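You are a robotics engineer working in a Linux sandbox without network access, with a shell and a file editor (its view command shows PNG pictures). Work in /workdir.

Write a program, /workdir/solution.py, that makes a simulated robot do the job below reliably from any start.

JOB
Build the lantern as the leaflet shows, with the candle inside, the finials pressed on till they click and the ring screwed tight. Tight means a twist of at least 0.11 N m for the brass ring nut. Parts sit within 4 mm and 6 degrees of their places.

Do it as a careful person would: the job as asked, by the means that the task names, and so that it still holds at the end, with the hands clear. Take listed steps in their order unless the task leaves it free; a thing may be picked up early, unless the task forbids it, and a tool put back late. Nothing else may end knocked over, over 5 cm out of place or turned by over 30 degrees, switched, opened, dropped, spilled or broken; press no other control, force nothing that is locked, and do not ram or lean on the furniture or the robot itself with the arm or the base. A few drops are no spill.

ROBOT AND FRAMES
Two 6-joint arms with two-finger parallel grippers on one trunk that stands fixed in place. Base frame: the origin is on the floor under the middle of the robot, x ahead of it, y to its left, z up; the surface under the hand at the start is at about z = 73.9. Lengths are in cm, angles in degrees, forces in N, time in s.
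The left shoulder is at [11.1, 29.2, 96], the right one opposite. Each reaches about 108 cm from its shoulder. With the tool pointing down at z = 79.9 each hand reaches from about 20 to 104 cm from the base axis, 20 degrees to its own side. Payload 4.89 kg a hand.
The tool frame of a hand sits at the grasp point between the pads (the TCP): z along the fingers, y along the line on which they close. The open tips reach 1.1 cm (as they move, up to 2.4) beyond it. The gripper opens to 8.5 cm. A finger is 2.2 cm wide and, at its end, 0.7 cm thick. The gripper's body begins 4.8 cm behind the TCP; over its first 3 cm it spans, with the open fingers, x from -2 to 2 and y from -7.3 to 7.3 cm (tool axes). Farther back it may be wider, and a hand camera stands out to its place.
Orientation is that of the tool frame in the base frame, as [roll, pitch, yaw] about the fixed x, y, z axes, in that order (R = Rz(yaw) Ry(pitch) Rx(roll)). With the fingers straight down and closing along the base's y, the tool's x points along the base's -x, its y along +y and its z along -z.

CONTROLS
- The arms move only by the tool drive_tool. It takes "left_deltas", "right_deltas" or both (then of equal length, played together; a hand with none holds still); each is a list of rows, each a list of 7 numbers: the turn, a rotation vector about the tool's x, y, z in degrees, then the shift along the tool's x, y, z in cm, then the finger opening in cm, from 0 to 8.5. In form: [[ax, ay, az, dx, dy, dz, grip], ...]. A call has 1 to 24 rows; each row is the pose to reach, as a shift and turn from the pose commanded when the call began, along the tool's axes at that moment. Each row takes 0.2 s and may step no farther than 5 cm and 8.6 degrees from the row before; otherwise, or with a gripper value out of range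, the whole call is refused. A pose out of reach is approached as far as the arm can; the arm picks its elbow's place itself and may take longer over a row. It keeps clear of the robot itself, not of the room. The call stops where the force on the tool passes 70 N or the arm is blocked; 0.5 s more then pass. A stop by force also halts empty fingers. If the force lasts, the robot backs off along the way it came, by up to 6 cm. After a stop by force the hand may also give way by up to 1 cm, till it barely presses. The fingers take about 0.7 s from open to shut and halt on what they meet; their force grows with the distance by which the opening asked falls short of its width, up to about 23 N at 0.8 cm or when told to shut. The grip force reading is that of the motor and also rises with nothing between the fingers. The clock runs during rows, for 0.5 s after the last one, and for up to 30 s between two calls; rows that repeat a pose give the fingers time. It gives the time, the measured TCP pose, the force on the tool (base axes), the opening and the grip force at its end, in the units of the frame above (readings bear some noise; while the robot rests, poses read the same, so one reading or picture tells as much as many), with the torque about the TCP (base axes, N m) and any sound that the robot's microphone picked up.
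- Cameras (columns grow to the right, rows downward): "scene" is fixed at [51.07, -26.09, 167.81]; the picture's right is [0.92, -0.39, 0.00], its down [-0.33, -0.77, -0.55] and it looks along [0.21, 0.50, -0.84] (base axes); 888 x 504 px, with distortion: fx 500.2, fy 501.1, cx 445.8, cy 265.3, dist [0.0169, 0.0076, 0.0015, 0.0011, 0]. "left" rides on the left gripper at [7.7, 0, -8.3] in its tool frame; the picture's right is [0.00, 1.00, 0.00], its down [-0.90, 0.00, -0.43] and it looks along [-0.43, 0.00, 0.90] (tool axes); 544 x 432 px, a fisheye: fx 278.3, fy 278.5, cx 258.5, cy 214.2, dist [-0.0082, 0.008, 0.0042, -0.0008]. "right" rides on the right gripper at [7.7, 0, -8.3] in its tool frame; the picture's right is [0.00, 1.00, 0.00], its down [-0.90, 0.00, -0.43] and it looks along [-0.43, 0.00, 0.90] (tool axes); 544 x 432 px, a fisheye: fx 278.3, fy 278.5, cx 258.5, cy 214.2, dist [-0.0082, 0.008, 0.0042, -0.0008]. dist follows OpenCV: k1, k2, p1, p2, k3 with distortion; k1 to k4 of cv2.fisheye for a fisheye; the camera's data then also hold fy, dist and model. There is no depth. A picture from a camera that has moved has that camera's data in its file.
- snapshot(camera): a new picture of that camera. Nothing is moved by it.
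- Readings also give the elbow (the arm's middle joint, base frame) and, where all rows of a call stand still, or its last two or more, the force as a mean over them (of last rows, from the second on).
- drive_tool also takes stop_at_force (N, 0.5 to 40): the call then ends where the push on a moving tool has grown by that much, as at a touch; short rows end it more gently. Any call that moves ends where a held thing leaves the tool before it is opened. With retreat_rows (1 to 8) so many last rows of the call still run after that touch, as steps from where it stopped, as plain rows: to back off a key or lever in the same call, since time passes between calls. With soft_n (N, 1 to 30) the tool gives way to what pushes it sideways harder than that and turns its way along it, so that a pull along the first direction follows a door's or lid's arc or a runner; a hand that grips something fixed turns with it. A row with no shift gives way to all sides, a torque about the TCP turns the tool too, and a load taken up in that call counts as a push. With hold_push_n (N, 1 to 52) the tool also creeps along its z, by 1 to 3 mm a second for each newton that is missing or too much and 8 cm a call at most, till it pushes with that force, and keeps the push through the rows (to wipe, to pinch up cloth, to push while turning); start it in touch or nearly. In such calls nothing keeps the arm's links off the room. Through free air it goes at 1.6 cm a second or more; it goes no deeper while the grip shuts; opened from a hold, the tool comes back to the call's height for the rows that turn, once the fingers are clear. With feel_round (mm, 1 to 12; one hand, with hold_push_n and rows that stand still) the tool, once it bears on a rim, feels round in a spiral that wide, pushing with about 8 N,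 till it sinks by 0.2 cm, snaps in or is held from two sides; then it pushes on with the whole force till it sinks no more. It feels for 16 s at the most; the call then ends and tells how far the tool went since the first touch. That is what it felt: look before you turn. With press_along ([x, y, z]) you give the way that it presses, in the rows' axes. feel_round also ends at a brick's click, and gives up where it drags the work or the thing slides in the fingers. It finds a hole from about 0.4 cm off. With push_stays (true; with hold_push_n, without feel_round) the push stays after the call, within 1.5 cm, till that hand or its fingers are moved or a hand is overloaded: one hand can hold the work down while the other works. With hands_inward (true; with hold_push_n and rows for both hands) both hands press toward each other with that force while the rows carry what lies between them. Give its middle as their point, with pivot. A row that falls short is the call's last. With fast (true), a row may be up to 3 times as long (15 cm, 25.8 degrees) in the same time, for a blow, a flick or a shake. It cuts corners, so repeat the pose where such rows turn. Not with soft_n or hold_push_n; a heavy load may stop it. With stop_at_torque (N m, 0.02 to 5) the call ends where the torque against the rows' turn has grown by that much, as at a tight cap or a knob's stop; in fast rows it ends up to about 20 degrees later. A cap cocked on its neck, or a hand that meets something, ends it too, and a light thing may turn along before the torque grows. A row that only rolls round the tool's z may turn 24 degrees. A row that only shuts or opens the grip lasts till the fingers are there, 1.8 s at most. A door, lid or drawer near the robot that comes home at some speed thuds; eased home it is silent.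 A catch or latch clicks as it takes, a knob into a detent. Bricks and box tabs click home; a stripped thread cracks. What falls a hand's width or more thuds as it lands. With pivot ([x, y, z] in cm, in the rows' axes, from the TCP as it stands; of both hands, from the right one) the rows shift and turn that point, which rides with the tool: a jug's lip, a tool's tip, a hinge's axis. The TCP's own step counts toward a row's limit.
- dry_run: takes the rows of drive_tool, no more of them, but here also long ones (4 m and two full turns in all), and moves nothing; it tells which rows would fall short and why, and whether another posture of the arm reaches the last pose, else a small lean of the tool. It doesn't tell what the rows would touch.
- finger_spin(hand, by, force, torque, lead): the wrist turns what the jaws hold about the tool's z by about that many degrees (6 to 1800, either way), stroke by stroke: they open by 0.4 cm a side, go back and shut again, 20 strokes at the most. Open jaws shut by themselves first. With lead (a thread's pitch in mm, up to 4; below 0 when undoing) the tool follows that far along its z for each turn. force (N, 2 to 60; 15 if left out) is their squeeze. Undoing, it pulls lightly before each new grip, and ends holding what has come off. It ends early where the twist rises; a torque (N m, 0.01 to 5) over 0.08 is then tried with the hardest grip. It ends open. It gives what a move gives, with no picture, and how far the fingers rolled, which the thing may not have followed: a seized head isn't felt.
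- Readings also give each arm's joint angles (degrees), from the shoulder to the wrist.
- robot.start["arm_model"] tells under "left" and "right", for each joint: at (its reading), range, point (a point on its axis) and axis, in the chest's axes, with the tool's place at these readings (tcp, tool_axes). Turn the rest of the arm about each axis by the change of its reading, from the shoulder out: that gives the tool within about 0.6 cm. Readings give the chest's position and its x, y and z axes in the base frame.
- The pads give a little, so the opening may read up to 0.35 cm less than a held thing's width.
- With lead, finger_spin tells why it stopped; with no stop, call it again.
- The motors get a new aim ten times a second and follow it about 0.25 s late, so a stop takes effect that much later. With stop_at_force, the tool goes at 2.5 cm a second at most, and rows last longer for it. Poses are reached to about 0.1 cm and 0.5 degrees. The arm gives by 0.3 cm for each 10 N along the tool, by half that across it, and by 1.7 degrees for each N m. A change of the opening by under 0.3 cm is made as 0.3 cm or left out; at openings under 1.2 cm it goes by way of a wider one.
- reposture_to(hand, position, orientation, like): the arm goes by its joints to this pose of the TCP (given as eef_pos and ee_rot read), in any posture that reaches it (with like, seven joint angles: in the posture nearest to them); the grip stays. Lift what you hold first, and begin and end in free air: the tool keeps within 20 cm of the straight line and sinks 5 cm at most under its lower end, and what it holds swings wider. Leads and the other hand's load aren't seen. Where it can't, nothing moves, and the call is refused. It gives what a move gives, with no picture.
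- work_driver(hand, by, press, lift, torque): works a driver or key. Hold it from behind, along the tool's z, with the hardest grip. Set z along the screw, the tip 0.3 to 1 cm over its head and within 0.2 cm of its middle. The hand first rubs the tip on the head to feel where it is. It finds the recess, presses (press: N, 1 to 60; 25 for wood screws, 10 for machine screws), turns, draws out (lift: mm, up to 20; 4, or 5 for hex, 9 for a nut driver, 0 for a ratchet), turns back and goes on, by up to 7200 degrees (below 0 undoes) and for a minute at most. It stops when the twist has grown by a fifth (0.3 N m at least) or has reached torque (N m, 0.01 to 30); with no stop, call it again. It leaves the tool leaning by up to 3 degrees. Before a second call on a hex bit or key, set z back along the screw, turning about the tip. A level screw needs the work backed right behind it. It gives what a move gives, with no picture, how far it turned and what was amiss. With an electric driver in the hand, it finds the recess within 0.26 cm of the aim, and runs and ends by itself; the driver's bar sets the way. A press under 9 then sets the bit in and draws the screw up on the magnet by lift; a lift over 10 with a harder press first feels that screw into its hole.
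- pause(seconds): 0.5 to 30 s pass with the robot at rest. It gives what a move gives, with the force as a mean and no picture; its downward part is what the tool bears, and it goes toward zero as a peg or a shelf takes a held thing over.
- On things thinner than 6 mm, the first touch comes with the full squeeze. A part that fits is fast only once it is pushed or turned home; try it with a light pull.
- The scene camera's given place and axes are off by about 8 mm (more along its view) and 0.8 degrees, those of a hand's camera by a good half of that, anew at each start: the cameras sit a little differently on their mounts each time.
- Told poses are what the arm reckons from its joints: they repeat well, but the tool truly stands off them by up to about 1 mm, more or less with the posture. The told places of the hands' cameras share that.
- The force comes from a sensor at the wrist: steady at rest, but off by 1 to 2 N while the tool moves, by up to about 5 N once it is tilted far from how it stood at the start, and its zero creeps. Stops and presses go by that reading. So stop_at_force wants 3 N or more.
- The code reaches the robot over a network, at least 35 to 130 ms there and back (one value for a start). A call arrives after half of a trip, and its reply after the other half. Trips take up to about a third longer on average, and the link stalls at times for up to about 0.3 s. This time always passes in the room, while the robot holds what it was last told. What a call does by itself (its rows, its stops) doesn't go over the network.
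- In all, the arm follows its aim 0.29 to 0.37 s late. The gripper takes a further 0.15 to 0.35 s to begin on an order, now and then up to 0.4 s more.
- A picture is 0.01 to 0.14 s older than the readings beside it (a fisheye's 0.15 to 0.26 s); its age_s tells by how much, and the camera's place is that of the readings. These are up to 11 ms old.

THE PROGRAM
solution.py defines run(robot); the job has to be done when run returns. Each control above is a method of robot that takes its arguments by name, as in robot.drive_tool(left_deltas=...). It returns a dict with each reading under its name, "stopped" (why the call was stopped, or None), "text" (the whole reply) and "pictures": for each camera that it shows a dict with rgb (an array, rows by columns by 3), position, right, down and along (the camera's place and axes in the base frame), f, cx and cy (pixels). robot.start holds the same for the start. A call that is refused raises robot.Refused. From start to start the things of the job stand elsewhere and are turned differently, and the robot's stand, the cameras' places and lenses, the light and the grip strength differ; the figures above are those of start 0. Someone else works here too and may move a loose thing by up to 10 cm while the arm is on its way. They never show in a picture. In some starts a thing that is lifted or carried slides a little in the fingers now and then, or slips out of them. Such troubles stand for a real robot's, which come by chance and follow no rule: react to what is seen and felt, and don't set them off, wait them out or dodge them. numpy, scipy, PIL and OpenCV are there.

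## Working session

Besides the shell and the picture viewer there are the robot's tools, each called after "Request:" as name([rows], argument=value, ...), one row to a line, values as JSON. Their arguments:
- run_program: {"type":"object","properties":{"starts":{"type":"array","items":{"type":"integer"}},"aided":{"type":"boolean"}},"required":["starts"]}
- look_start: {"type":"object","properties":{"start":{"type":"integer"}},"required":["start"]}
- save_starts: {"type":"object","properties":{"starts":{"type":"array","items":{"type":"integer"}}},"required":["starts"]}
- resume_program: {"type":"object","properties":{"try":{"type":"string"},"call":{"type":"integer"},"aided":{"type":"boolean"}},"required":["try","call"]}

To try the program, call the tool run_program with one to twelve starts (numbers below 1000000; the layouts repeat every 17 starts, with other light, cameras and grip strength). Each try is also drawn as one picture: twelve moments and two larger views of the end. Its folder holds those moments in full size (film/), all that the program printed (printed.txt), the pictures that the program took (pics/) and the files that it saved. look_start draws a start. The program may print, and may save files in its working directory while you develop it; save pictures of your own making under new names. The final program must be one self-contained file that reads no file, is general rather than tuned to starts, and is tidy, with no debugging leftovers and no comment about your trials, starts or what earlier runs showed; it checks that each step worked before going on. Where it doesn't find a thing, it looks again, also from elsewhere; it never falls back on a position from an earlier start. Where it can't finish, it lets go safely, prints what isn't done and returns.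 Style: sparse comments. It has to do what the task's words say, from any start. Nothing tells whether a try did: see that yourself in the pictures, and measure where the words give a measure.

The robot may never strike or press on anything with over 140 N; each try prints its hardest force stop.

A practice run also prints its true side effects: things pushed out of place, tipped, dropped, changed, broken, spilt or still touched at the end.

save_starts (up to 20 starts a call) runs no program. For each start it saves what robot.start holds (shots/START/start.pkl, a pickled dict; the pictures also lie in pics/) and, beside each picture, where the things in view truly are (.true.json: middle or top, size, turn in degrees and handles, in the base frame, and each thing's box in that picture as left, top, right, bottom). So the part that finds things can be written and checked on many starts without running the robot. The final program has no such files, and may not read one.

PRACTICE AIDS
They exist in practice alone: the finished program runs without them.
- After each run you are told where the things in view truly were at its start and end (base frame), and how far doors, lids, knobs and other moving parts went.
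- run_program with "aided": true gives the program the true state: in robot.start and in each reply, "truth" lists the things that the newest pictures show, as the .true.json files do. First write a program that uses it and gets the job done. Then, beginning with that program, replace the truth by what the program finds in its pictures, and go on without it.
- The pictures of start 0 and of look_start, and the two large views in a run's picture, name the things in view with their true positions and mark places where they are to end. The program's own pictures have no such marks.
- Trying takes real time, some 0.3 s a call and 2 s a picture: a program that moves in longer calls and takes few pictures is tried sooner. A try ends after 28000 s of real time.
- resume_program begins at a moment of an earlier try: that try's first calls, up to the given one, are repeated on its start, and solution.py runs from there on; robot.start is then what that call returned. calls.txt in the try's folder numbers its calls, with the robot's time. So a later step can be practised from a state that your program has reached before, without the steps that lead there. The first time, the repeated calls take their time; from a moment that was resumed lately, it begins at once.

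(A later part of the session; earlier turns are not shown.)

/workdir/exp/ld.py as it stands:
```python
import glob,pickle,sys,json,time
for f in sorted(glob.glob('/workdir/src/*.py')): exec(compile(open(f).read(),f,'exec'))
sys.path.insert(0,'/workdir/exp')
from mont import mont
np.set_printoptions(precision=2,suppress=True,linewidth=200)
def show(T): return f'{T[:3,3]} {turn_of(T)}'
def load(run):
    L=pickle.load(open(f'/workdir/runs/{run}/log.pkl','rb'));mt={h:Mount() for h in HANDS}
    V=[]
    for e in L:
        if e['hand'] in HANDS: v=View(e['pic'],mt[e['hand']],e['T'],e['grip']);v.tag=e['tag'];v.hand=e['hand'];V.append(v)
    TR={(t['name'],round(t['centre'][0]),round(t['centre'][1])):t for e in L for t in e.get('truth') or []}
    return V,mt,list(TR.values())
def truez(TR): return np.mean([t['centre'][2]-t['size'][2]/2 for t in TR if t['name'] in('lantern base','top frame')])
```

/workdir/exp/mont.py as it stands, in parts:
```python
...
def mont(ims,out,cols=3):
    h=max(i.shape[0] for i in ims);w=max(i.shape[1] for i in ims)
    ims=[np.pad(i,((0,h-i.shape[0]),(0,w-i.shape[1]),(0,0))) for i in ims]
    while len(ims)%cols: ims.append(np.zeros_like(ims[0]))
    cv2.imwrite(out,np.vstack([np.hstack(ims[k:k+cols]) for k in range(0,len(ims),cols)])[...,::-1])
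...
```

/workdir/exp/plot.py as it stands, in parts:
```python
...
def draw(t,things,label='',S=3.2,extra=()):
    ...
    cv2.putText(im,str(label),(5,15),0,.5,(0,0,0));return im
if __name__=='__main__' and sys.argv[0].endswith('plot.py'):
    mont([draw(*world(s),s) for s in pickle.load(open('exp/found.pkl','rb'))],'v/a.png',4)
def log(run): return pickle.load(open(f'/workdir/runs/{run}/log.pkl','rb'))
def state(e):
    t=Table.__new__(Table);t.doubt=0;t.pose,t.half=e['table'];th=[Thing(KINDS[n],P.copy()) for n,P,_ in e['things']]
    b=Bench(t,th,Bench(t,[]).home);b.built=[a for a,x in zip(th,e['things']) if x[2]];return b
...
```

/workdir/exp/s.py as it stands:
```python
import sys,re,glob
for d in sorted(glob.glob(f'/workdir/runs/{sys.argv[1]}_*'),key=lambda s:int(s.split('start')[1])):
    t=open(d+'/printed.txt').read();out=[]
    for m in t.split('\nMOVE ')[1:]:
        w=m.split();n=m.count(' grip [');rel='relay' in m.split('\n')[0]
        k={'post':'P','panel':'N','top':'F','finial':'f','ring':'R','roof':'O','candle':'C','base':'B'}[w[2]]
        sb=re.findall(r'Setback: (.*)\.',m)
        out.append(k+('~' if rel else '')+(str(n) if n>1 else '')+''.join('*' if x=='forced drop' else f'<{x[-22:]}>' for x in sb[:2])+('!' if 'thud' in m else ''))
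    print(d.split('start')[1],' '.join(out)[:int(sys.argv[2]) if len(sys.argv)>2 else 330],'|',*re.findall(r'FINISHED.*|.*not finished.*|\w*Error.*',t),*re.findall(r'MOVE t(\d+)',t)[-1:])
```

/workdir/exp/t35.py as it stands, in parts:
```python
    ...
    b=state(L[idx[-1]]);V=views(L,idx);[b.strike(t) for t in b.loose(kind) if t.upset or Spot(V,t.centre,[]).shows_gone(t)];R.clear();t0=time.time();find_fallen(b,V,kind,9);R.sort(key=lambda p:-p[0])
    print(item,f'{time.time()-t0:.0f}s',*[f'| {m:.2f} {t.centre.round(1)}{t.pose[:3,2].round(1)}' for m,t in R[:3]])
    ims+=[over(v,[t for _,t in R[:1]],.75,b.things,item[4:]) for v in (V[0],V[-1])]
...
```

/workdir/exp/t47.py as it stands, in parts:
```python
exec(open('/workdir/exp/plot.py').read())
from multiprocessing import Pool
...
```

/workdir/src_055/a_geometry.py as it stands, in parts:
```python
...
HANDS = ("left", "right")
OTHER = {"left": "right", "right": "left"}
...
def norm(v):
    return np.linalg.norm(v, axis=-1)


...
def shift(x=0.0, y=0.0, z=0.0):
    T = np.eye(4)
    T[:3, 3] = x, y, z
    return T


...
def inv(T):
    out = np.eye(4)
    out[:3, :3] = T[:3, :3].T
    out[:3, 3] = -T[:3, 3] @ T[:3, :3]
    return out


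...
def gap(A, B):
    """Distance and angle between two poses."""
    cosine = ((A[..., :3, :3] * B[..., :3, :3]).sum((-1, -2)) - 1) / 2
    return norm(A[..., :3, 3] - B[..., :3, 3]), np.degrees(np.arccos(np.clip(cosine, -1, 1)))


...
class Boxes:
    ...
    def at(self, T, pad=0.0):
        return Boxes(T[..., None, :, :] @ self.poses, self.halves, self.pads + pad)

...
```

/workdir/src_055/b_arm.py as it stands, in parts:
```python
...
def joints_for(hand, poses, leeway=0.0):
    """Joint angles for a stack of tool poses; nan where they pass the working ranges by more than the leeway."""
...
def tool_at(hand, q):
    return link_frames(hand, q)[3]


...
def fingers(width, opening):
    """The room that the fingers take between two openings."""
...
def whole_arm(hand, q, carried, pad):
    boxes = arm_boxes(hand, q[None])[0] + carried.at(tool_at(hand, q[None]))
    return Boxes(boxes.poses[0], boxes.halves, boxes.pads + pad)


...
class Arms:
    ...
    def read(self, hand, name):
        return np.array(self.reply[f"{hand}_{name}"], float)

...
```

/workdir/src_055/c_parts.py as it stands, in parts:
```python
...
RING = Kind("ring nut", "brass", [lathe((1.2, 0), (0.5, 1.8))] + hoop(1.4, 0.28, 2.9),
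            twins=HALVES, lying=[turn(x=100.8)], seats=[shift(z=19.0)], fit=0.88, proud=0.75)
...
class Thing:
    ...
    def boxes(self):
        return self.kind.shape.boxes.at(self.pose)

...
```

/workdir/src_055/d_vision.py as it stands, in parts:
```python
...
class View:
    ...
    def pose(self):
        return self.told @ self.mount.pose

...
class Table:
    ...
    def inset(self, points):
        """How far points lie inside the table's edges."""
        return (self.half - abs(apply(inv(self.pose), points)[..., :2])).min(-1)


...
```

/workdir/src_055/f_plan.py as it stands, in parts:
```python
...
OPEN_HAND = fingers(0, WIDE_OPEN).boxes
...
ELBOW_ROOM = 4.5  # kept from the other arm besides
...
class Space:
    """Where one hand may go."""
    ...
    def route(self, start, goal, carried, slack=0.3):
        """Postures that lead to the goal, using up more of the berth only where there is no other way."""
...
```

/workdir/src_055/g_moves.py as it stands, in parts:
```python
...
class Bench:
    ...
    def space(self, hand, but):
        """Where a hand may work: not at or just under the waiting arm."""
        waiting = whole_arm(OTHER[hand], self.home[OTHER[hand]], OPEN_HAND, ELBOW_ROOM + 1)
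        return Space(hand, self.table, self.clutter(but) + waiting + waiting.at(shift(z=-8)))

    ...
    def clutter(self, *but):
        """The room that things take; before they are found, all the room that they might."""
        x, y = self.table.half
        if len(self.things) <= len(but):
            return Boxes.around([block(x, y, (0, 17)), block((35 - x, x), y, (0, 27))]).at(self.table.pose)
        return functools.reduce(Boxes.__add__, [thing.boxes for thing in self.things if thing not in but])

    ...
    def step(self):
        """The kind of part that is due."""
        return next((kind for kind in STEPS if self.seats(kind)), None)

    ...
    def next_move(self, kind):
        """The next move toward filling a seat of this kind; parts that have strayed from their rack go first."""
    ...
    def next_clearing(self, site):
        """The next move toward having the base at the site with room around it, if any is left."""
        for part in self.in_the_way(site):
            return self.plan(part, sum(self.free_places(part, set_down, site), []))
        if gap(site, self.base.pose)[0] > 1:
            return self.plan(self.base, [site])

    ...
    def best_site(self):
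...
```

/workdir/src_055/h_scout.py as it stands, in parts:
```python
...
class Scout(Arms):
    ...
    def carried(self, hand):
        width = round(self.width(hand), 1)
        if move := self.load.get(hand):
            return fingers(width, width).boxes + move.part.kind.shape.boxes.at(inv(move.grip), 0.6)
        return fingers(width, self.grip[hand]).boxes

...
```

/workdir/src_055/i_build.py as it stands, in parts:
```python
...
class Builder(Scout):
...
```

Request:
run_program(starts=[244,245,246,247,248,249,250,251,252,253,254,255])

```text
start 244: the program ran to its end; ended at 1105 s after 449 calls; force stops 0; side effects: none; picture: runs/055_start244/film.png
truly, at the start (base frame, cm): lantern base middle [82.4, 22.1, 74.5], turned -85.0 degrees; grooved post middle [83.3, 52.3, 81.0], turned -74.0 degrees; lantern panel middle [90.9, -6.3, 79.4], turned 9.0 degrees; grooved post middle [84.9, 46.9, 81.0], turned 106.0 degrees; lantern panel middle [91.6, -10.8, 79.4], turned 9.0 degrees; grooved post middle [86.4, 41.5, 81.0], turned 16.0 degrees; lantern panel middle [92.2, -15.4, 79.4], turned 9.0 degrees; grooved post middle [88.0, 36.2, 81.0], turned -164.0 degrees; lantern panel middle [92.9, -19.9, 79.4], turned 9.0 degrees; battery candle middle [72.4, 37.8, 76.1], turned 177.0 degrees; top frame middle [83.6, 3.7, 73.8], turned 10.0 degrees; lantern roof middle [91.9, -29.8, 76.3], turned -58.0 degrees; pointed finial middle [90.7, 61.4, 74.1], turned -119.0 degrees; pointed finial middle [64.7, 55.7, 74.1], turned -170.0 degrees; pointed finial middle [72.6, 31.9, 74.1], turned -169.0 degrees; pointed finial middle [74.2, 4.4, 74.1], turned -16.0 degrees
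truly, at the end (base frame, cm): lantern base middle [78.1, -6.6, 74.5], turned 99.0 degrees; grooved post middle [73.0, -3.0, 81.6], turned -79.0 degrees; lantern panel middle [73.7, -7.3, 81.2], turned -81.0 degrees; grooved post middle [74.4, -11.7, 81.6], turned 7.0 degrees; lantern panel middle [77.4, -2.2, 81.2], turned 9.0 degrees; grooved post middle [83.1, -10.3, 81.6], turned 99.0 degrees; lantern panel middle [78.7, -11.1, 81.2], turned 9.0 degrees; lantern panel middle [82.4, -5.9, 81.2], turned -81.0 degrees; battery candle middle [78.1, -6.6, 77.1], turned 11.0 degrees; top frame middle [78.1, -6.6, 87.4], turned -80.0 degrees; lantern roof middle [78.1, -6.6, 90.2], turned -169.0 degrees; pointed finial middle [81.7, -1.6, 89.3], turned 123.0 degrees; pointed finial middle [73.0, -3.0, 89.3], turned 170.0 degrees; pointed finial middle [83.1, -10.3, 89.3], turned -118.0 degrees; pointed finial middle [74.4, -11.7, 89.3], turned -178.0 degrees; brass ring nut middle [78.1, -6.6, 94.4], turned 132.0 degrees

start 245: the program ran to its end; ended at 1221 s after 524 calls; force stops 0; side effects: none; picture: runs/055_start245/film.png
truly, at the start (base frame, cm): lantern base middle [87.7, 10.1, 75.8], turned -82.0 degrees; grooved post middle [90.5, 42.7, 82.3], turned -91.0 degrees; lantern panel middle [87.2, -14.3, 80.7], turned -15.0 degrees; grooved post middle [90.4, 37.1, 82.3], turned 89.0 degrees; lantern panel middle [86.0, -18.7, 80.7], turned -15.0 degrees; grooved post middle [90.3, 31.5, 82.3], turned -1.0 degrees; lantern panel middle [84.8, -23.2, 80.7], turned -15.0 degrees; grooved post middle [90.1, 25.9, 82.3], turned 179.0 degrees; lantern panel middle [83.7, -27.6, 80.7], turned -15.0 degrees; battery candle middle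 [74.0, 18.7, 77.4], turned -162.0 degrees; top frame middle [69.0, -12.9, 75.1], turned -24.0 degrees; lantern roof middle [73.4, -28.9, 77.6], turned 160.0 degrees; pointed finial middle [89.7, 52.0, 75.4], turned 117.0 degrees; pointed finial middle [105.6, 32.6, 75.4], turned -29.0 degrees; pointed finial middle [83.0, 32.1, 75.4], turned 130.0 degrees; pointed finial middle [67.3, 8.2, 75.4], turned 77.0 degrees
truly, at the end (base frame, cm): lantern base middle [72.9, -7.8, 75.8], turned 43.0 degrees; grooved post middle [66.6, -7.6, 82.9], turned -46.0 degrees; grooved post middle [79.1, -8.1, 82.9], turned 133.0 degrees; lantern panel middle [76.2, -4.9, 82.5], turned 132.0 degrees; grooved post middle [72.7, -14.1, 82.9], turned 41.0 degrees; lantern panel middle [69.7, -10.8, 82.5], turned 133.0 degrees; grooved post middle [73.1, -1.6, 82.9], turned -136.0 degrees; battery candle middle [72.9, -7.8, 78.4], turned -13.0 degrees; top frame middle [72.9, -7.9, 88.7], turned -47.0 degrees; lantern roof middle [72.9, -7.9, 91.4], turned -136.0 degrees; pointed finial middle [66.6, -7.6, 90.6], turned 57.0 degrees; pointed finial middle [72.7, -14.1, 90.6], turned -72.0 degrees; pointed finial middle [73.1, -1.6, 90.6], turned 120.0 degrees; pointed finial middle [79.1, -8.1, 90.6], turned 90.0 degrees; brass ring nut middle [72.9, -7.9, 95.7], turned 81.0 degrees

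start 246: the program ran to its end; ended at 1544 s after 706 calls; force stops 0; side effects: la ring on the floor; picture: runs/055_start246/film.png
truly, at the start (base frame, cm): lantern base middle [76.7, 6.0, 76.1], turned -67.0 degrees; grooved post middle [90.9, 38.8, 82.6], turned -96.0 degrees; lantern panel middle [87.5, -17.3, 81.0], turned -11.0 degrees; grooved post middle [90.3, 33.3, 82.6], turned 84.0 degrees; lantern panel middle [86.6, -21.8, 81.0], turned -11.0 degrees; grooved post middle [89.7, 27.7, 82.6], turned -6.0 degrees; lantern panel middle [85.7, -26.3, 81.0], turned -11.0 degrees; grooved post middle [89.2, 22.1, 82.6], turned 174.0 degrees; lantern panel middle [84.9, -30.8, 81.0], turned -11.0 degrees; battery candle middle [63.7, 21.6, 77.7], turned 60.0 degrees; top frame middle [73.6, -12.9, 75.4], turned 88.0 degrees; lantern roof middle [72.6, -34.7, 77.9], turned 69.0 degrees; pointed finial middle [64.1, 30.2, 75.7], turned 162.0 degrees; pointed finial middle [76.1, 29.3, 75.7], turned 16.0 degrees; pointed finial middle [76.7, 38.2, 75.7], turned 45.0 degrees; pointed finial middle [91.1, 6.2, 75.7], turned -62.0 degrees
truly, at the end (base frame, cm): lantern base middle [72.9, 2.9, 76.1], turned -2.0 degrees; grooved post middle [68.3, -1.3, 83.2], turned -4.0 degrees; lantern panel middle [72.8, -1.4, 82.8], turned 178.0 degrees; lantern panel middle [73.1, 7.4, 82.8], turned 178.0 degrees; grooved post middle [77.1, -1.6, 83.2], turned 87.0 degrees; lantern panel middle [68.6, 3.2, 82.8], turned 87.0 degrees; grooved post middle [68.7, 7.5, 83.2], turned -91.0 degrees; lantern panel middle [77.3, 2.8, 82.8], turned 88.0 degrees; top frame middle [72.8, 3.0, 89.0], turned -2.0 degrees; lantern roof middle [72.8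, 2.9, 91.7], turned 177.0 degrees; pointed finial middle [68.3, -1.3, 90.9], turned -159.0 degrees; pointed finial middle [77.5, 7.1, 90.9], turned 154.0 degrees; pointed finial middle [68.7, 7.5, 90.9], turned -116.0 degrees; pointed finial middle [77.1, -1.6, 90.9], turned -178.0 degrees; brass ring nut middle [29.0, 16.4, 1.6], turned 52.0 degrees

start 247: the program ran to its end; ended at 992 s after 421 calls; force stops 0; side effects: none; picture: runs/055_start247/film.png
truly, at the start (base frame, cm): lantern base middle [87.1, 0.4, 76.1], turned -96.0 degrees; grooved post middle [96.8, 31.8, 82.6], turned -107.0 degrees; lantern panel middle [88.8, -16.3, 81.0], turned -12.0 degrees; grooved post middle [95.2, 26.4, 82.6], turned 73.0 degrees; lantern panel middle [87.9, -20.8, 81.0], turned -12.0 degrees; grooved post middle [93.5, 21.1, 82.6], turned -17.0 degrees; lantern panel middle [86.9, -25.3, 81.0], turned -12.0 degrees; grooved post middle [91.9, 15.7, 82.6], turned 163.0 degrees; lantern panel middle [86.0, -29.8, 81.0], turned -12.0 degrees; battery candle middle [66.9, 9.5, 77.7], turned -1.0 degrees; top frame middle [67.2, -6.0, 75.4], turned 104.0 degrees; lantern roof middle [68.2, -25.6, 78.0], turned 128.0 degrees; pointed finial middle [81.1, 34.8, 75.8], turned 168.0 degrees; pointed finial middle [88.7, 45.8, 75.8], turned -93.0 degrees; pointed finial middle [91.6, 39.9, 75.8], turned -132.0 degrees; pointed finial middle [77.1, 10.4, 75.8], turned 110.0 degrees
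truly, at the end (base frame, cm): lantern base middle [75.1, -3.7, 76.1], turned 37.0 degrees; grooved post middle [81.3, -4.5, 83.2], turned 126.0 degrees; grooved post middle [76.0, 2.5, 83.2], turned -144.0 degrees; lantern panel middle [78.7, -1.0, 82.8], turned -52.0 degrees; grooved post middle [74.3, -9.9, 83.2], turned 37.0 degrees; lantern panel middle [72.5, -0.1, 82.8], turned 37.0 degrees; grooved post middle [69.0, -2.8, 83.2], turned -53.0 degrees; lantern panel middle [71.6, -6.3, 82.8], turned -53.0 degrees; battery candle middle [75.2, -3.7, 78.7], turned 74.0 degrees; top frame middle [75.2, -3.6, 89.0], turned 38.0 degrees; lantern roof middle [75.2, -3.6, 91.8], turned 129.0 degrees; pointed finial middle [76.0, 2.5, 90.9], turned -150.0 degrees; pointed finial middle [69.0, -2.8, 90.9], turned 103.0 degrees; pointed finial middle [74.3, -9.9, 90.9], turned -166.0 degrees; pointed finial middle [81.3, -4.5, 90.9], turned 106.0 degrees; brass ring nut middle [75.2, -3.6, 96.1], turned 89.0 degrees

start 248: the program ran to its end; ended at 1066 s after 461 calls; force stops 0; side effects: none; picture: runs/055_start248/film.png
truly, at the start (base frame, cm): lantern base middle [85.6, 7.9, 74.9], turned 98.0 degrees; grooved post middle [86.7, 42.6, 81.4], turned -76.0 degrees; lantern panel middle [91.0, -7.3, 79.8], turned 33.0 degrees; grooved post middle [88.1, 37.2, 81.4], turned 104.0 degrees; lantern panel middle [93.6, -11.1, 79.8], turned 33.0 degrees; grooved post middle [89.5, 31.8, 81.4], turned 14.0 degrees; lantern panel middle [96.1, -15.0, 79.8], turned 33.0 degrees; grooved post middle [90.9, 26.4, 81.4], turned -166.0 degrees; lantern panel middle [98.6, -18.9, 79.8], turned 33.0 degrees; battery candle middle [64.4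, 13.3, 76.5], turned 151.0 degrees; top frame middle [69.6, -12.7, 74.2], turned 175.0 degrees; lantern roof middle [67.9, -33.4, 76.7], turned 25.0 degrees; pointed finial middle [66.5, 25.8, 74.5], turned 24.0 degrees; pointed finial middle [79.9, 19.4, 74.5], turned 99.0 degrees; pointed finial middle [72.1, -0.7, 74.5], turned 177.0 degrees; pointed finial middle [67.0, -0.2, 74.5], turned 96.0 degrees
truly, at the end (base frame, cm): lantern base middle [71.1, -14.2, 74.9], turned 92.0 degrees; grooved post middle [66.6, -9.9, 82.0], turned -88.0 degrees; lantern panel middle [75.5, -14.1, 81.6], turned 90.0 degrees; grooved post middle [66.8, -18.7, 82.0], turned 2.0 degrees; lantern panel middle [71.1, -18.5, 81.6], turned -179.0 degrees; grooved post middle [75.6, -18.5, 82.0], turned 91.0 degrees; lantern panel middle [71.0, -9.7, 81.6], turned -179.0 degrees; lantern panel middle [66.6, -14.2, 81.6], turned 91.0 degrees; battery candle middle [71.1, -14.1, 77.5], turned 122.0 degrees; top frame middle [71.0, -14.1, 87.8], turned -179.0 degrees; lantern roof middle [71.1, -14.1, 90.5], turned 90.0 degrees; pointed finial middle [66.6, -9.9, 89.6], turned 101.0 degrees; pointed finial middle [66.8, -18.7, 89.6], turned 96.0 degrees; pointed finial middle [75.6, -18.5, 89.6], turned -69.0 degrees; pointed finial middle [75.4, -9.6, 89.6], turned 145.0 degrees; brass ring nut middle [71.1, -14.1, 94.8], turned 121.0 degrees

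start 249: the program ran to its end; ended at 1066 s after 451 calls; force stops 0; side effects: none; picture: runs/055_start249/film.png
truly, at the start (base frame, cm): lantern base middle [72.2, 22.9, 75.0], turned -95.0 degrees; grooved post middle [77.3, 60.2, 81.5], turned -60.0 degrees; lantern panel middle [90.6, 6.1, 79.9], turned 13.0 degrees; grooved post middle [80.1, 55.4, 81.5], turned 120.0 degrees; lantern panel middle [91.7, 1.6, 79.9], turned 13.0 degrees; grooved post middle [82.8, 50.5, 81.5], turned 30.0 degrees; lantern panel middle [92.7, -2.9, 79.9], turned 13.0 degrees; grooved post middle [85.6, 45.6, 81.5], turned -150.0 degrees; lantern panel middle [93.8, -7.3, 79.9], turned 13.0 degrees; battery candle middle [60.5, 38.7, 76.6], turned -147.0 degrees; top frame middle [74.9, 0.6, 74.3], turned -159.0 degrees; lantern roof middle [83.0, -17.5, 76.8], turned 40.0 degrees; pointed finial middle [73.9, 71.5, 74.6], turned 171.0 degrees; pointed finial middle [68.4, 44.5, 74.6], turned 132.0 degrees; pointed finial middle [85.0, 28.8, 74.6], turned 99.0 degrees; pointed finial middle [69.6, 34.4, 74.6], turned -75.0 degrees
truly, at the end (base frame, cm): lantern base middle [75.3, 0.9, 75.0], turned 12.0 degrees; grooved post middle [71.8, -4.2, 82.1], turned 12.0 degrees; lantern panel middle [79.7, 1.9, 81.7], turned -79.0 degrees; grooved post middle [80.5, -2.5, 82.1], turned 100.0 degrees; lantern panel middle [76.2, -3.4, 81.7], turned 11.0 degrees; grooved post middle [70.1, 4.4, 82.1], turned -79.0 degrees; lantern panel middle [74.4, 5.3, 81.7], turned 11.0 degrees; grooved post middle [78.7, 6.1, 82.1], turned -167.0 degrees; lantern panel middle [70.9, 0.2, 81.7], turned -79.0 degrees; top frame middle [75.3, 0.9, 87.9],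 turned 12.0 degrees; lantern roof middle [75.2, 1.0, 90.6], turned 103.0 degrees; pointed finial middle [70.1, 4.4, 89.7], turned 133.0 degrees; pointed finial middle [71.8, -4.2, 89.7], turned -161.0 degrees; pointed finial middle [78.8, 6.2, 89.7], turned 124.0 degrees; pointed finial middle [80.5, -2.5, 89.7], turned -144.0 degrees; brass ring nut middle [75.2, 1.0, 94.9], turned 91.0 degrees

start 250: the program ran to its end; ended at 1062 s after 440 calls; force stops 0; side effects: none; picture: runs/055_start250/film.png
truly, at the start (base frame, cm): lantern base middle [86.0, 19.3, 75.7], turned -85.0 degrees; grooved post middle [88.8, 55.5, 82.2], turned -88.0 degrees; lantern panel middle [86.1, 3.6, 80.6], turned 27.0 degrees; grooved post middle [89.0, 49.9, 82.2], turned 92.0 degrees; lantern panel middle [88.2, -0.5, 80.6], turned 27.0 degrees; grooved post middle [89.1, 44.3, 82.2], turned 2.0 degrees; lantern panel middle [90.3, -4.6, 80.6], turned 27.0 degrees; grooved post middle [89.3, 38.8, 82.2], turned -178.0 degrees; lantern panel middle [92.4, -8.7, 80.6], turned 27.0 degrees; battery candle middle [92.4, 31.5, 77.3], turned 144.0 degrees; top frame middle [72.4, -4.7, 75.0], turned 125.0 degrees; lantern roof middle [70.7, 10.1, 77.6], turned -71.0 degrees; pointed finial middle [72.0, 41.5, 75.3], turned 118.0 degrees; pointed finial middle [83.1, 38.6, 75.3], turned 37.0 degrees; pointed finial middle [66.0, 38.5, 75.3], turned 118.0 degrees; pointed finial middle [70.1, 19.1, 75.3], turned 112.0 degrees
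truly, at the end (base frame, cm): lantern base middle [74.4, -9.1, 75.7], turned 5.0 degrees; grooved post middle [78.4, -4.3, 82.8], turned -173.0 degrees; lantern panel middle [74.7, -13.4, 82.4], turned 4.0 degrees; grooved post middle [69.6, -5.1, 82.8], turned -85.0 degrees; lantern panel middle [78.8, -8.7, 82.4], turned -86.0 degrees; grooved post middle [70.3, -13.8, 82.8], turned 5.0 degrees; lantern panel middle [74.0, -4.7, 82.4], turned 4.0 degrees; grooved post middle [79.2, -13.1, 82.8], turned 94.0 degrees; lantern panel middle [70.0, -9.4, 82.4], turned 94.0 degrees; battery candle middle [74.3, -9.1, 78.3], turned 115.0 degrees; top frame middle [74.4, -9.0, 88.6], turned 4.0 degrees; lantern roof middle [74.5, -9.1, 91.4], turned 4.0 degrees; pointed finial middle [70.3, -13.8, 90.5], turned 175.0 degrees; pointed finial middle [69.6, -5.1, 90.5], turned 101.0 degrees; pointed finial middle [79.2, -13.1, 90.5], turned 176.0 degrees; pointed finial middle [78.4, -4.3, 90.5], turned 93.0 degrees

start 251: the program ran to its end; ended at 968 s after 419 calls; force stops 0; side effects: none; picture: runs/055_start251/film.png
truly, at the start (base frame, cm): lantern base middle [87.0, 24.3, 74.4], turned -173.0 degrees; grooved post middle [83.2, 59.4, 80.9], turned -79.0 degrees; lantern panel middle [86.3, -4.4, 79.3], turned -18.0 degrees; grooved post middle [84.2, 53.9, 80.9], turned 101.0 degrees; lantern panel middle [84.8, -8.8, 79.3], turned -18.0 degrees; grooved post middle [85.3, 48.4, 80.9], turned 11.0 degrees; lantern panel middle [83.4, -13.2, 79.3], turned -18.0 degrees; grooved post middle [86.3, 42.9, 80.9], turned -169.0 degrees; lantern panel middle [82.0, -17.5, 79.3], turned -18.0 degrees; battery candle middle [68.8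, 38.4, 76.0], turned 166.0 degrees; top frame middle [71.9, 9.8, 73.7], turned -94.0 degrees; lantern roof middle [69.7, -5.7, 76.3], turned 86.0 degrees; pointed finial middle [67.1, 58.9, 74.1], turned 45.0 degrees; pointed finial middle [74.5, 21.3, 74.1], turned 77.0 degrees; pointed finial middle [62.0, 55.4, 74.1], turned 156.0 degrees; pointed finial middle [59.3, 39.2, 74.1], turned 121.0 degrees
truly, at the end (base frame, cm): lantern base middle [87.1, 24.3, 74.4], turned -173.0 degrees; grooved post middle [82.1, 28.2, 81.5], turned -83.0 degrees; lantern panel middle [91.5, 24.9, 81.1], turned -83.0 degrees; grooved post middle [90.9, 29.2, 81.5], turned -173.0 degrees; lantern panel middle [87.6, 20.0, 81.1], turned 7.0 degrees; grooved post middle [83.2, 19.4, 81.5], turned 7.0 degrees; lantern panel middle [86.5, 28.7, 81.1], turned 7.0 degrees; grooved post middle [92.0, 20.5, 81.5], turned 97.0 degrees; lantern panel middle [82.6, 23.8, 81.1], turned 97.0 degrees; battery candle middle [87.1, 24.3, 77.0], turned 153.0 degrees; top frame middle [87.1, 24.3, 87.3], turned -83.0 degrees; lantern roof middle [87.1, 24.4, 90.1], turned 8.0 degrees; pointed finial middle [82.1, 28.2, 89.2], turned 133.0 degrees; pointed finial middle [90.9, 29.2, 89.2], turned 133.0 degrees; pointed finial middle [83.2, 19.4, 89.2], turned -136.0 degrees; pointed finial middle [92.0, 20.5, 89.2], turned -154.0 degrees

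start 252: the program ran to its end; ended at 1031 s after 461 calls; force stops 0; side effects: none; picture: runs/055_start252/film.png
truly, at the start (base frame, cm): lantern base middle [79.5, 9.5, 76.0], turned -20.0 degrees; grooved post middle [85.7, 44.9, 82.5], turned -72.0 degrees; lantern panel middle [93.5, -12.1, 80.9], turned 0.0 degrees; grooved post middle [87.4, 39.6, 82.5], turned 108.0 degrees; lantern panel middle [93.5, -16.7, 80.9], turned 0.0 degrees; grooved post middle [89.0, 34.3, 82.5], turned 18.0 degrees; lantern panel middle [93.5, -21.3, 80.9], turned 0.0 degrees; grooved post middle [90.7, 28.9, 82.5], turned -162.0 degrees; lantern panel middle [93.5, -25.9, 80.9], turned 0.0 degrees; battery candle middle [71.7, 42.3, 77.6], turned -145.0 degrees; top frame middle [72.6, -10.8, 75.3], turned -108.0 degrees; lantern roof middle [78.6, -30.7, 77.9], turned -133.0 degrees; pointed finial middle [70.5, 22.2, 75.7], turned 116.0 degrees; pointed finial middle [87.3, 51.1, 75.7], turned -120.0 degrees; pointed finial middle [71.1, 32.4, 75.7], turned 106.0 degrees; pointed finial middle [84.5, -3.3, 75.7], turned 179.0 degrees
truly, at the end (base frame, cm): lantern base middle [72.9, -10.0, 76.0], turned 94.0 degrees; grooved post middle [68.3, -5.9, 83.1], turned -86.0 degrees; lantern panel middle [68.6, -10.3, 82.7], turned 93.0 degrees; grooved post middle [68.8, -14.8, 83.1], turned 3.0 degrees; lantern panel middle [72.6, -5.6, 82.7], turned 3.0 degrees; grooved post middle [77.6, -14.2, 83.1], turned 91.0 degrees; lantern panel middle [73.2, -14.4, 82.7], turned 4.0 degrees; grooved post middle [77.0, -5.3, 83.1], turned -176.0 degrees; lantern panel middle [77.4, -9.8, 82.7], turned -86.0 degrees; top frame middle [73.0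, -10.0, 88.9], turned -86.0 degrees; lantern roof middle [73.0, -9.9, 91.7], turned 95.0 degrees; pointed finial middle [77.6, -14.2, 90.8], turned 175.0 degrees; pointed finial middle [77.0, -5.3, 90.8], turned 114.0 degrees; pointed finial middle [68.8, -14.8, 90.8], turned 117.0 degrees; pointed finial middle [68.3, -5.9, 90.8], turned -133.0 degrees; brass ring nut middle [73.0, -9.9, 96.0], turned 125.0 degrees

start 253: the program ran to its end; ended at 1224 s after 536 calls; force stops 0; side effects: none; picture: runs/055_start253/film.png
truly, at the start (base frame, cm): lantern base middle [75.5, 32.8, 74.8], turned -70.0 degrees; grooved post middle [93.7, 39.2, 81.3], turned -107.0 degrees; lantern panel middle [88.2, -13.2, 79.7], turned 12.0 degrees; grooved post middle [92.1, 33.8, 81.3], turned 73.0 degrees; lantern panel middle [89.2, -17.7, 79.7], turned 12.0 degrees; grooved post middle [90.4, 28.5, 81.3], turned -17.0 degrees; lantern panel middle [90.1, -22.2, 79.7], turned 12.0 degrees; grooved post middle [88.8, 23.1, 81.3], turned 163.0 degrees; lantern panel middle [91.0, -26.7, 79.7], turned 12.0 degrees; battery candle middle [74.9, 2.4, 76.4], turned 134.0 degrees; top frame middle [73.9, -19.9, 74.1], turned 159.0 degrees; lantern roof middle [74.1, -43.2, 76.6], turned -119.0 degrees; pointed finial middle [70.4, 15.9, 74.4], turned 114.0 degrees; pointed finial middle [76.3, 11.6, 74.4], turned -142.0 degrees; pointed finial middle [102.1, 33.0, 74.4], turned 124.0 degrees; pointed finial middle [87.0, -4.9, 74.4], turned -46.0 degrees
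truly, at the end (base frame, cm): lantern base middle [72.7, -15.0, 74.8], turned 40.0 degrees; grooved post middle [73.3, -8.8, 81.9], turned -140.0 degrees; lantern panel middle [69.3, -17.8, 81.5], turned -51.0 degrees; grooved post middle [72.0, -21.2, 81.9], turned 40.0 degrees; lantern panel middle [69.9, -11.5, 81.5], turned -141.0 degrees; grooved post middle [66.5, -14.3, 81.9], turned -51.0 degrees; battery candle middle [72.7, -15.0, 77.4], turned 165.0 degrees; top frame middle [72.7, -15.0, 87.7], turned 38.0 degrees; lantern roof middle [72.7, -15.0, 90.4], turned 129.0 degrees; pointed finial middle [73.3, -8.8, 89.6], turned 123.0 degrees; pointed finial middle [78.9, -15.6, 89.6], turned 116.0 degrees; pointed finial middle [66.5, -14.3, 89.6], turned -178.0 degrees; pointed finial middle [72.0, -21.2, 89.6], turned -53.0 degrees; brass ring nut middle [72.7, -15.0, 94.7], turned -61.0 degrees

start 254: the program ran to its end; ended at 984 s after 426 calls; force stops 0; side effects: none; picture: runs/055_start254/film.png
truly, at the start (base frame, cm): lantern base middle [93.4, 21.7, 75.1], turned 0.0 degrees; grooved post middle [96.6, 53.5, 81.6], turned -102.0 degrees; lantern panel middle [90.2, -8.3, 80.0], turned 2.0 degrees; grooved post middle [95.5, 48.0, 81.6], turned 78.0 degrees; lantern panel middle [90.3, -12.9, 80.0], turned 2.0 degrees; grooved post middle [94.4, 42.5, 81.6], turned -12.0 degrees; lantern panel middle [90.4, -17.5, 80.0], turned 2.0 degrees; grooved post middle [93.3, 37.1, 81.6], turned 168.0 degrees; lantern panel middle [90.6, -22.1, 80.0], turned 2.0 degrees; battery candle middle [78.7, 33.4, 76.7], turned -10.0 degrees; top frame middle [74.4, 9.6, 74.4], turned 20.0 degrees; lantern roof middle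 [95.4, 5.3, 76.9], turned -113.0 degrees; pointed finial middle [78.3, 48.1, 74.7], turned -53.0 degrees; pointed finial middle [77.2, 56.0, 74.7], turned 27.0 degrees; pointed finial middle [72.5, 26.5, 74.7], turned 137.0 degrees; pointed finial middle [83.4, 35.2, 74.7], turned 110.0 degrees
truly, at the end (base frame, cm): lantern base middle [76.1, -8.2, 75.1], turned 88.0 degrees; grooved post middle [80.4, -12.7, 82.2], turned 88.0 degrees; lantern panel middle [71.7, -8.1, 81.8], turned 89.0 degrees; grooved post middle [71.6, -12.5, 82.2], turned -2.0 degrees; lantern panel middle [76.0, -12.6, 81.8], turned -1.0 degrees; grooved post middle [71.8, -3.7, 82.2], turned -90.0 degrees; lantern panel middle [76.3, -3.7, 81.8], turned -1.0 degrees; grooved post middle [80.6, -3.9, 82.2], turned 178.0 degrees; lantern panel middle [80.5, -8.3, 81.8], turned -91.0 degrees; battery candle middle [76.1, -8.2, 77.7], turned -27.0 degrees; top frame middle [76.1, -8.1, 88.0], turned 89.0 degrees; lantern roof middle [76.1, -8.1, 90.7], turned -179.0 degrees; pointed finial middle [80.6, -3.9, 89.8], turned 116.0 degrees; pointed finial middle [71.6, -12.5, 89.8], turned -170.0 degrees; pointed finial middle [71.8, -3.7, 89.8], turned -156.0 degrees; pointed finial middle [80.4, -12.7, 89.8], turned -176.0 degrees

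start 255: the program ran to its end; ended at 1014 s after 443 calls; force stops 0; side effects: none; picture: runs/055_start255/film.png
truly, at the start (base frame, cm): lantern base middle [85.6, 26.1, 75.3], turned -173.0 degrees; grooved post middle [81.6, 58.8, 81.8], turned -79.0 degrees; lantern panel middle [89.0, 12.5, 80.2], turned 15.0 degrees; grooved post middle [82.7, 53.3, 81.8], turned 101.0 degrees; lantern panel middle [90.1, 8.1, 80.2], turned 15.0 degrees; grooved post middle [83.7, 47.8, 81.8], turned 11.0 degrees; lantern panel middle [91.3, 3.6, 80.2], turned 15.0 degrees; grooved post middle [84.8, 42.3, 81.8], turned -169.0 degrees; lantern panel middle [92.4, -0.8, 80.2], turned 15.0 degrees; battery candle middle [70.1, 14.1, 76.9], turned -36.0 degrees; top frame middle [74.2, 1.7, 74.6], turned 113.0 degrees; lantern roof middle [79.9, -15.1, 77.1], turned -82.0 degrees; pointed finial middle [70.2, 38.0, 74.9], turned 72.0 degrees; pointed finial middle [63.5, 46.0, 74.9], turned -179.0 degrees; pointed finial middle [74.8, 42.6, 74.9], turned -132.0 degrees; pointed finial middle [68.6, 57.2, 74.9], turned 92.0 degrees
truly, at the end (base frame, cm): lantern base middle [71.3, 19.6, 75.3], turned -38.0 degrees; grooved post middle [72.0, 13.4, 82.4], turned 50.0 degrees; lantern panel middle [74.0, 23.0, 82.0], turned 141.0 degrees; grooved post middle [65.1, 19.0, 82.4], turned -38.0 degrees; lantern panel middle [68.6, 16.1, 82.0], turned -38.0 degrees; grooved post middle [77.5, 20.3, 82.4], turned 142.0 degrees; battery candle middle [71.3, 19.6, 77.9], turned -126.0 degrees; top frame middle [71.3, 19.6, 88.2], turned 140.0 degrees; lantern roof middle [71.3, 19.6, 90.9], turned -128.0 degrees; pointed finial middle [77.5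, 20.3, 90.0], turned 60.0 degrees; pointed finial middle [65.1, 19.0, 90.0], turned -133.0 degrees; pointed finial middle [72.0, 13.4, 90.0], turned -136.0 degrees; pointed finial middle [70.6, 25.8, 90.0], turned 74.0 degrees; brass ring nut middle [71.3, 19.6, 95.2], turned -78.0 degrees
```

```bash
cd /workdir && python exp/s.py 055 330; grep -n -A14 "MOVE.*ring nut" runs/055_start246/printed.txt | cut -c1-170 | head -70
```

```text
244 F~ B~ C P P P P N N N N F f2 f2 f~ f2 f~ f2 O R~ R2 | FINISHED [] 1101.7 859
245 F~ B~ C P P P P N N N N F f<ped out of the fingers> f<ped out of the fingers> f2 f f2 f~<ped out of the fingers> f~ f2 f~ f f2 O<ped out of the fingers> O R~ R2 | FINISHED [] 1217.2 980
246 B~ C P P P P N N N N F f~ f2 f~ f2 f~ f2 f~ f2 O R~<ped out of the fingers><e brought to its place>! | FINISHED ['1 x ring nut to place'] 1539.2 870
247 F~ B~ C P P P P N N N N F f2 f2 f2 f2 O R~ R2 | FINISHED [] 986.3 754
248 F~ B~ C<le is not where it was> C P P P P N N N N F f2 f2 f2 f~ f2 O R~ R2 | FINISHED [] 1060.0 825
249 F~<me is not where it was> F~ B~ C P P P P N N N N F f2 f2 f2 f~ f f2 O R~ R~ R2 | FINISHED [] 1062.7 829
250 F~ B~ C P P P P N N N N F f2 f2 f2 f~ f2 O R~ R2 | FINISHED [] 1058.8 813
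251 C P P P P N N N N F f2 f~ f2 f~ f2 f~ f2 O R~ R2 | FINISHED [] 964.6 737
252 F~ B~ C P P P P N N N N F f2 f2 f~ f2 f~<ped out of the fingers> f2 O R~ R2 | FINISHED [] 1027.7 811
253 F~ B~ C<le is not where it was> C P P P P N N<ped out of the fingers> N2 N N F2 f2 f2 f~ f2 f~ f2 O R~ R~ R<ped out of the fingers> R~ R2 | FINISHED [] 1218.3 987
254 B~ C P P P P N N N N F f2 f2 f2 f~ f2 O R~ R2 | FINISHED [] 981.2 762
255 C~ B~ C P P P P N N N N F f2 f2 f2 f~ f2 O R~ R~ R2 | FINISHED [] 1011.0 787
163:MOVE t870.2 c366 ring nut left cost 10.1 lean 45/56 [69. 36. 76.]->[ 68. -19.  76.] relay
164-  #74  place [-0.04  0.   -0.  ] 1.0 [0.54]
165-Setback: a part slipped out of the fingers.
166-   c376   d[-0.01  0.    0.01] z101.04 F[ 0.  1. -0.] M0.06 w4.38 thud, thud
167-SEARCHED 957.7 87 missing ['ring nut']
168-Setback: no ring nut is found that can be brought to its place.
169-SEARCHED 1036.7 108 missing ['ring nut']
170-Setback: no ring nut is found that can be brought to its place.
171-SEARCHED 1121.1 129 missing ['ring nut']
172-Setback: no ring nut is found that can be brought to its place.
173-SEARCHED 1205.5 150 missing ['ring nut']
174-Setback: no ring nut is found that can be brought to its place.
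175-  fallen ring nut [75.1 -0.7 82.9] [-0.14 -0.95  0.29] 0.32 163
176-  fallen ring nut [72.  -2.7 80.6] [ 0.93  0.04 -0.37] 0.31 163
177-SEARCHED 1324.6 176 missing ['ring nut']
```

```bash
cd /workdir && sed -n '366,378p' runs/055_start246/calls.txt; cat > exp/t81.py <<'E'
exec(open('/workdir/exp/plot.py').read().replace("__name__=='__main__'","False"))
L=log('055_start246');b=state(L[74])
m=b.next_move(RING);print(m.hand,m.cost,m.goal[:3,3])
a=shift(z=5)@m.part.pose@m.grip;z=shift(z=5)@m.goal@m.grip
o=OTHER[m.hand]
sp=Space(m.hand,b.table,b.clutter(m.part)+whole_arm(o,b.home[o],OPEN_HAND,ELBOW_ROOM))
car=fingers(2.3,2.3).boxes+RING.shape.boxes.at(inv(m.grip),.6)
r=sp.route(joints_for(m.hand,a),joints_for(m.hand,z),car)
q=np.vstack([np.linspace(x,y,8) for x,y in zip(r,r[1:])]);P=tool_at(m.hand,q)
print(np.c_[P[:,:3,3],b.table.inset(P[:,:3,3])].round(0))
mont([draw(b.table,b.things,S=5,extra=[Thing(RING,T@inv(m.grip)) for T in P])],'v/a.png',1)
E
python exp/t81.py; cat exp/t47.py
```

```text
366 870.3 s snapshot
367 874.2 s drive_tool
368 877.6 s drive_tool
369 881.6 s drive_tool
370 881.7 s snapshot
371 882.8 s drive_tool
372 885.5 s drive_tool
373 887.3 s drive_tool
374 889.5 s drive_tool
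375 892.8 s drive_tool
376 894.6 s drive_tool
377 897.4 s drive_tool
378 900.0 s drive_tool
left 10.13623499199066 [ 67.94 -18.94  76.3 ]
[[ 68.  37.  82.   8.]
 [ 69.  37.  85.   8.]
 [ 69.  37.  88.   9.]
 [ 69.  37.  90.   9.]
 [ 69.  37.  93.   9.]
 [ 69.  37.  96.   9.]
 [ 69.  37.  99.   8.]
 [ 68.  37. 101.   8.]
 [ 68.  37. 101.   8.]
 [ 72.  30. 101.  11.]
 [ 74.  22. 101.  14.]
 [ 75.  14. 101.  15.]
 [ 75.   5. 102.  16.]
 [ 73.  -3. 103.  14.]
 [ 70. -11. 105.  12.]
 [ 66. -19. 106.   8.]
 [ 66. -19. 106.   8.]
 [ 67. -19. 103.   9.]
 [ 67. -20.  99.   9.]
 [ 67. -20.  96.   9.]
 [ 67. -20.  93.   9.]
 [ 67. -20.  89.   9.]
 [ 67. -19.  86.   9.]
 [ 66. -19.  82.   8.]]
exec(open('/workdir/exp/plot.py').read())
from multiprocessing import Pool
def one(run):
    L=log(run);e=next(e for e in L if e['tag']=='pick');b=state(e);s=Builder.__new__(Builder);s.bench=b;s.load={};s.grip={h:4. for h in HANDS}
    Q=dict(b.home);s.joints=lambda h:Q[h];s.width=lambda h:3.;site=b.best_site();out=[];t0=time.time();top=[]
    def go(h,T,tag):
        for hh,q in ((OTHER[h],b.home[OTHER[h]]),(h,joints_for(h,T))):
            if norm(Q[hh]-q)>.1:
                try:
                    r=s.space(hh).route(Q[hh],q,s.carried(hh))
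                    if hh in s.load: z=np.hstack([tool_at(hh,np.linspace(a,c,9))[:,2,3] for a,c in zip(r,r[1:])]);top.append(z.max()-max(z[0],z[-1]))
                except Blocked: out.append('BLOCKED'+tag+('p' if hh!=h else ''))
            Q[hh]=q
    for _ in range(40):
        if not b.step(): break
        try: m=(not b.built and b.next_clearing(site)) or b.next_move(b.step())
        except Failed as f: out.append(str(f));break
        k=m.part.kind;out.append(k.name[:2]+('' if m.seats else '~')+(f'{m.cost:.0f}' if m.cost>15 else ''))
        s.width=lambda h:m.hold.opening;s.grip[m.hand]=m.hold.opening
        go(m.hand,shift(z=5)@m.part.pose@m.grip,'a');s.load={m.hand:m};s.width=lambda h:m.hold.width
        go(m.hand,shift(z=k.fit+2.5 if m.seats else 5)@m.goal@m.grip,'b');s.load={};m.part.pose=m.goal
        if m.seats: b.built.append(m.part)
    return run[9:],' '.join(out).replace('po po po po','P4').replace('pa pa pa pa','N4'),np.sort(top)[-3:].round(),round(time.time()-t0)
runs=[f'039_start{n}' for n in range(102,112)]+[f'040_start{n}' for n in range(112,119)]
with Pool(2) as p:
    for r in p.imap(one,runs): print(*r,flush=True)
```

View /workdir/v/a.png

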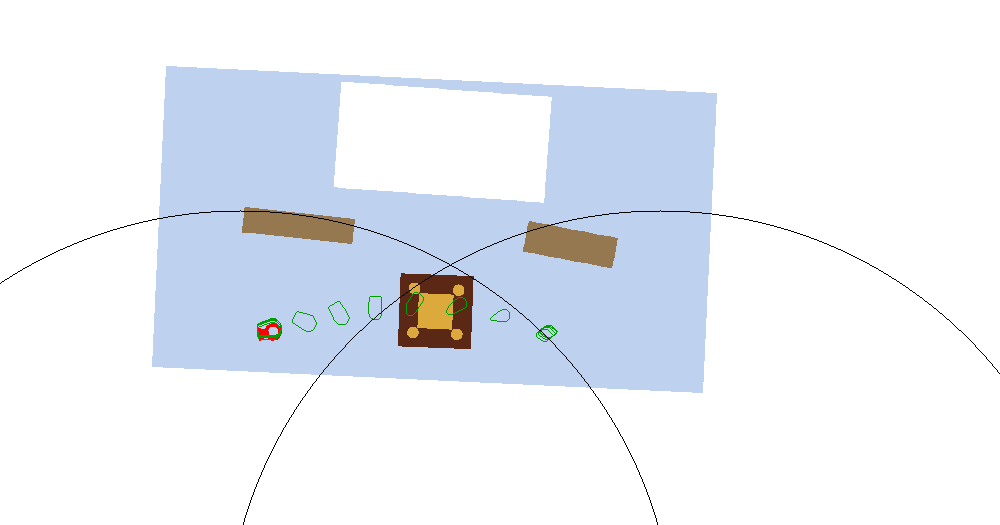

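```bash
cd /workdir && cat > exp/t82.py <<'E'
exec(open('/workdir/exp/plot.py').read())
from multiprocessing import Pool
import os
runs=[f'039_start{n}' for n in range(102,112)]+[f'040_start{n}' for n in range(112,119)]
if not os.path.exists('exp/first.pkl'):
    pickle.dump({r:{k:v for k,v in next(e for e in log(r) if e['tag']=='pick').items() if k in('things','table')} for r in runs},open('exp/first.pkl','wb'))
F=pickle.load(open('exp/first.pkl','rb'))
SITES=pickle.load(open('exp/sites.pkl','rb')) if os.path.exists('exp/sites.pkl') and 'new' not in sys.argv else {}
def one(run):
    b=state(F[run]);s=Builder.__new__(Builder);s.bench=b;s.load={};s.grip={h:4. for h in HANDS}
    Q=dict(b.home);s.joints=lambda h:Q[h];s.width=lambda h:3.;site=SITES[run] if run in SITES else b.best_site();out=[];t0=time.time();R=collections.Counter()
    def go(h,T,tag):
        risk=0
        for hh,q in ((OTHER[h],b.home[OTHER[h]]),(h,joints_for(h,T))):
            if norm(Q[hh]-q)>.1:
                try:
                    r=s.space(hh).route(Q[hh],q,s.carried(hh))
                    if hh in s.load:
                        for a,c in zip(r,r[1:]):
                            T=tool_at(hh,np.linspace(a,c,15));l,w=gap(T[1:],T[:-1]);dt=.2*(np.maximum(l/4.7,w/8.2).sum()+2)
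                            P=(T@inv(m.grip)@shift(*m.part.kind.shape.centre))[:,:3,3];d=b.table.inset(P);hg=P[:,2]-b.table.height
                            risk+=dt*np.where(d<0,1,.6*np.exp(-d/(.4*hg+1))).mean()
                except Blocked: out.append('BLOCKED'+tag+('p' if hh!=h else ''))
            Q[hh]=q
        return risk
    for _ in range(40):
        if not b.step(): break
        try: m=(not b.built and b.next_clearing(site)) or b.next_move(b.step())
        except Failed as f: out.append(str(f));break
        k=m.part.kind;nm=k.name[:2]+('' if m.seats else '~')
        s.width=lambda h:m.hold.opening;s.grip[m.hand]=m.hold.opening
        go(m.hand,shift(z=5)@m.part.pose@m.grip,'a');s.load={m.hand:m};s.width=lambda h:m.hold.width
        r=go(m.hand,shift(z=k.fit+2.5 if m.seats else 5)@m.goal@m.grip,'b');s.load={};m.part.pose=m.goal;R[nm]+=r;R['n']+=1
        out.append(nm+(f'{m.cost:.0f}' if m.cost>15 else '')+(f'({r:.1f})' if r>.6 else ''))
        if m.seats: b.built.append(m.part)
    return run,site,R,f"{run[9:]} inset{b.table.inset(site[:3,3]):.0f} {sum(R.values())-R['n']:.1f} "+' '.join(out).replace('po po po po','P4').replace('pa pa pa pa','N4')+f' {time.time()-t0:.0f}s'
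tot=collections.Counter();S={}
with Pool(2) as p:
    for run,site,R,txt in p.imap(one,runs): print(txt,flush=True);tot+=R;S[run]=site
pickle.dump(S,open('exp/sites.pkl','wb'))
print({k:round(float(v),1) for k,v in tot.items()},round(sum(tot.values())-tot['n'],1))
E
time python exp/t82.py
```

```text
102 inset14 6.7 ca~ ba~ ca P4 pa pa pa(0.6) pa to fi fi fi fi~ fi(0.9) ro ri~15 ri~ ri 16s
103 inset16 10.6 ba~ ca(1.4) po po(0.9) po(0.7) po(1.0) N4 to fi fi(1.3) fi fi~16 fi(0.8) ro(0.8) ri~ ri 12s
104 inset23 5.9 ca P4 N4 to fi(0.9) fi~ fi fi~ fi(0.6) fi~18 fi(0.9) ro ri~ ri 21s
105 inset14 8.0 ri~ ba~ ca P4 N4 to(0.8) fi fi fi fi~(0.6) fi(1.0) ro ri~(1.8) ri 17s
106 inset12 9.7 ba~ ca P4(0.9) N4 to(0.8) fi fi fi(1.7) fi~ fi(0.9) ro ri~27 ri~ ri 18s
107 inset12 6.8 ro~ ba~ ca po po po(0.7) po N4 to fi fi fi fi~ fi(1.5) ro(0.7) ri~ ri 14s
108 inset12 7.2 to~ ba~ ca P4 N4 to fi fi fi~ fi(1.2) fi~15 fi(0.9) ro ri~ ri 17s
109 inset12 7.1 to~ ba~ ca P4 N4 to fi(0.7) fi fi~20 fi(0.8) fi~ fi(1.4) ro ri~ ri 20s
110 inset12 12.4 ba~ ca P4 N4 to(0.6) fi~(0.7) fi(1.0) fi~(0.9) fi fi~ fi(1.4) fi~ fi(0.8) ro ri~(1.9) ri 29s
111 inset16 4.9 to~ ba~ ca P4(0.8) N4 to fi fi fi fi ro ri~ ri 12s
112 inset12 6.1 to~ ba~ ca P4 N4 to fi fi fi(1.4) fi~ fi(0.8) ro ri~ ri 16s
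113 inset12 5.6 to~ ba~ ca P4 N4 to fi fi fi fi~18 fi(0.8) ro ri~ ri~ ri 15s
114 inset12 6.6 to~ ba~ ca po po po(0.7) po N4 to fi fi fi fi~ fi(0.9) ro(0.8) ri~ ri 16s
115 inset27 4.7 ca P4 N4 to fi(0.7) fi~ fi fi~ fi fi~ fi(0.6) ro ri~ ri 18s
116 inset12 5.3 to~ ba~ ca P4 N4 to fi fi fi~ fi(1.0) fi~ fi(0.7) ro ri~(0.7) ri 19s
117 inset14 7.7 to~ ba~ ca P4(0.7) N4 to fi fi fi~ fi(1.4) fi~ fi(0.8) ro ri~ ri~ ri 19s
118 inset12 5.8 ba~ ca P4 N4 to fi fi fi fi~ fi(1.4) ro ri~ ri 14s
{'ca~': 0.1, 'n': 346.0, 'ba~': 1.6, 'ca': 2.8, 'po': 21.5, 'pa': 16.5, 'to': 6.3, 'fi': 42.4, 'fi~': 5.5, 'ro': 8.2, 'ri~': 8.9, 'ri': 6.2, 'ro~': 0.1, 'to~': 1.1} 121.2
real	8m19.496s
user	14m25.025s
sys	1m42.191s
```

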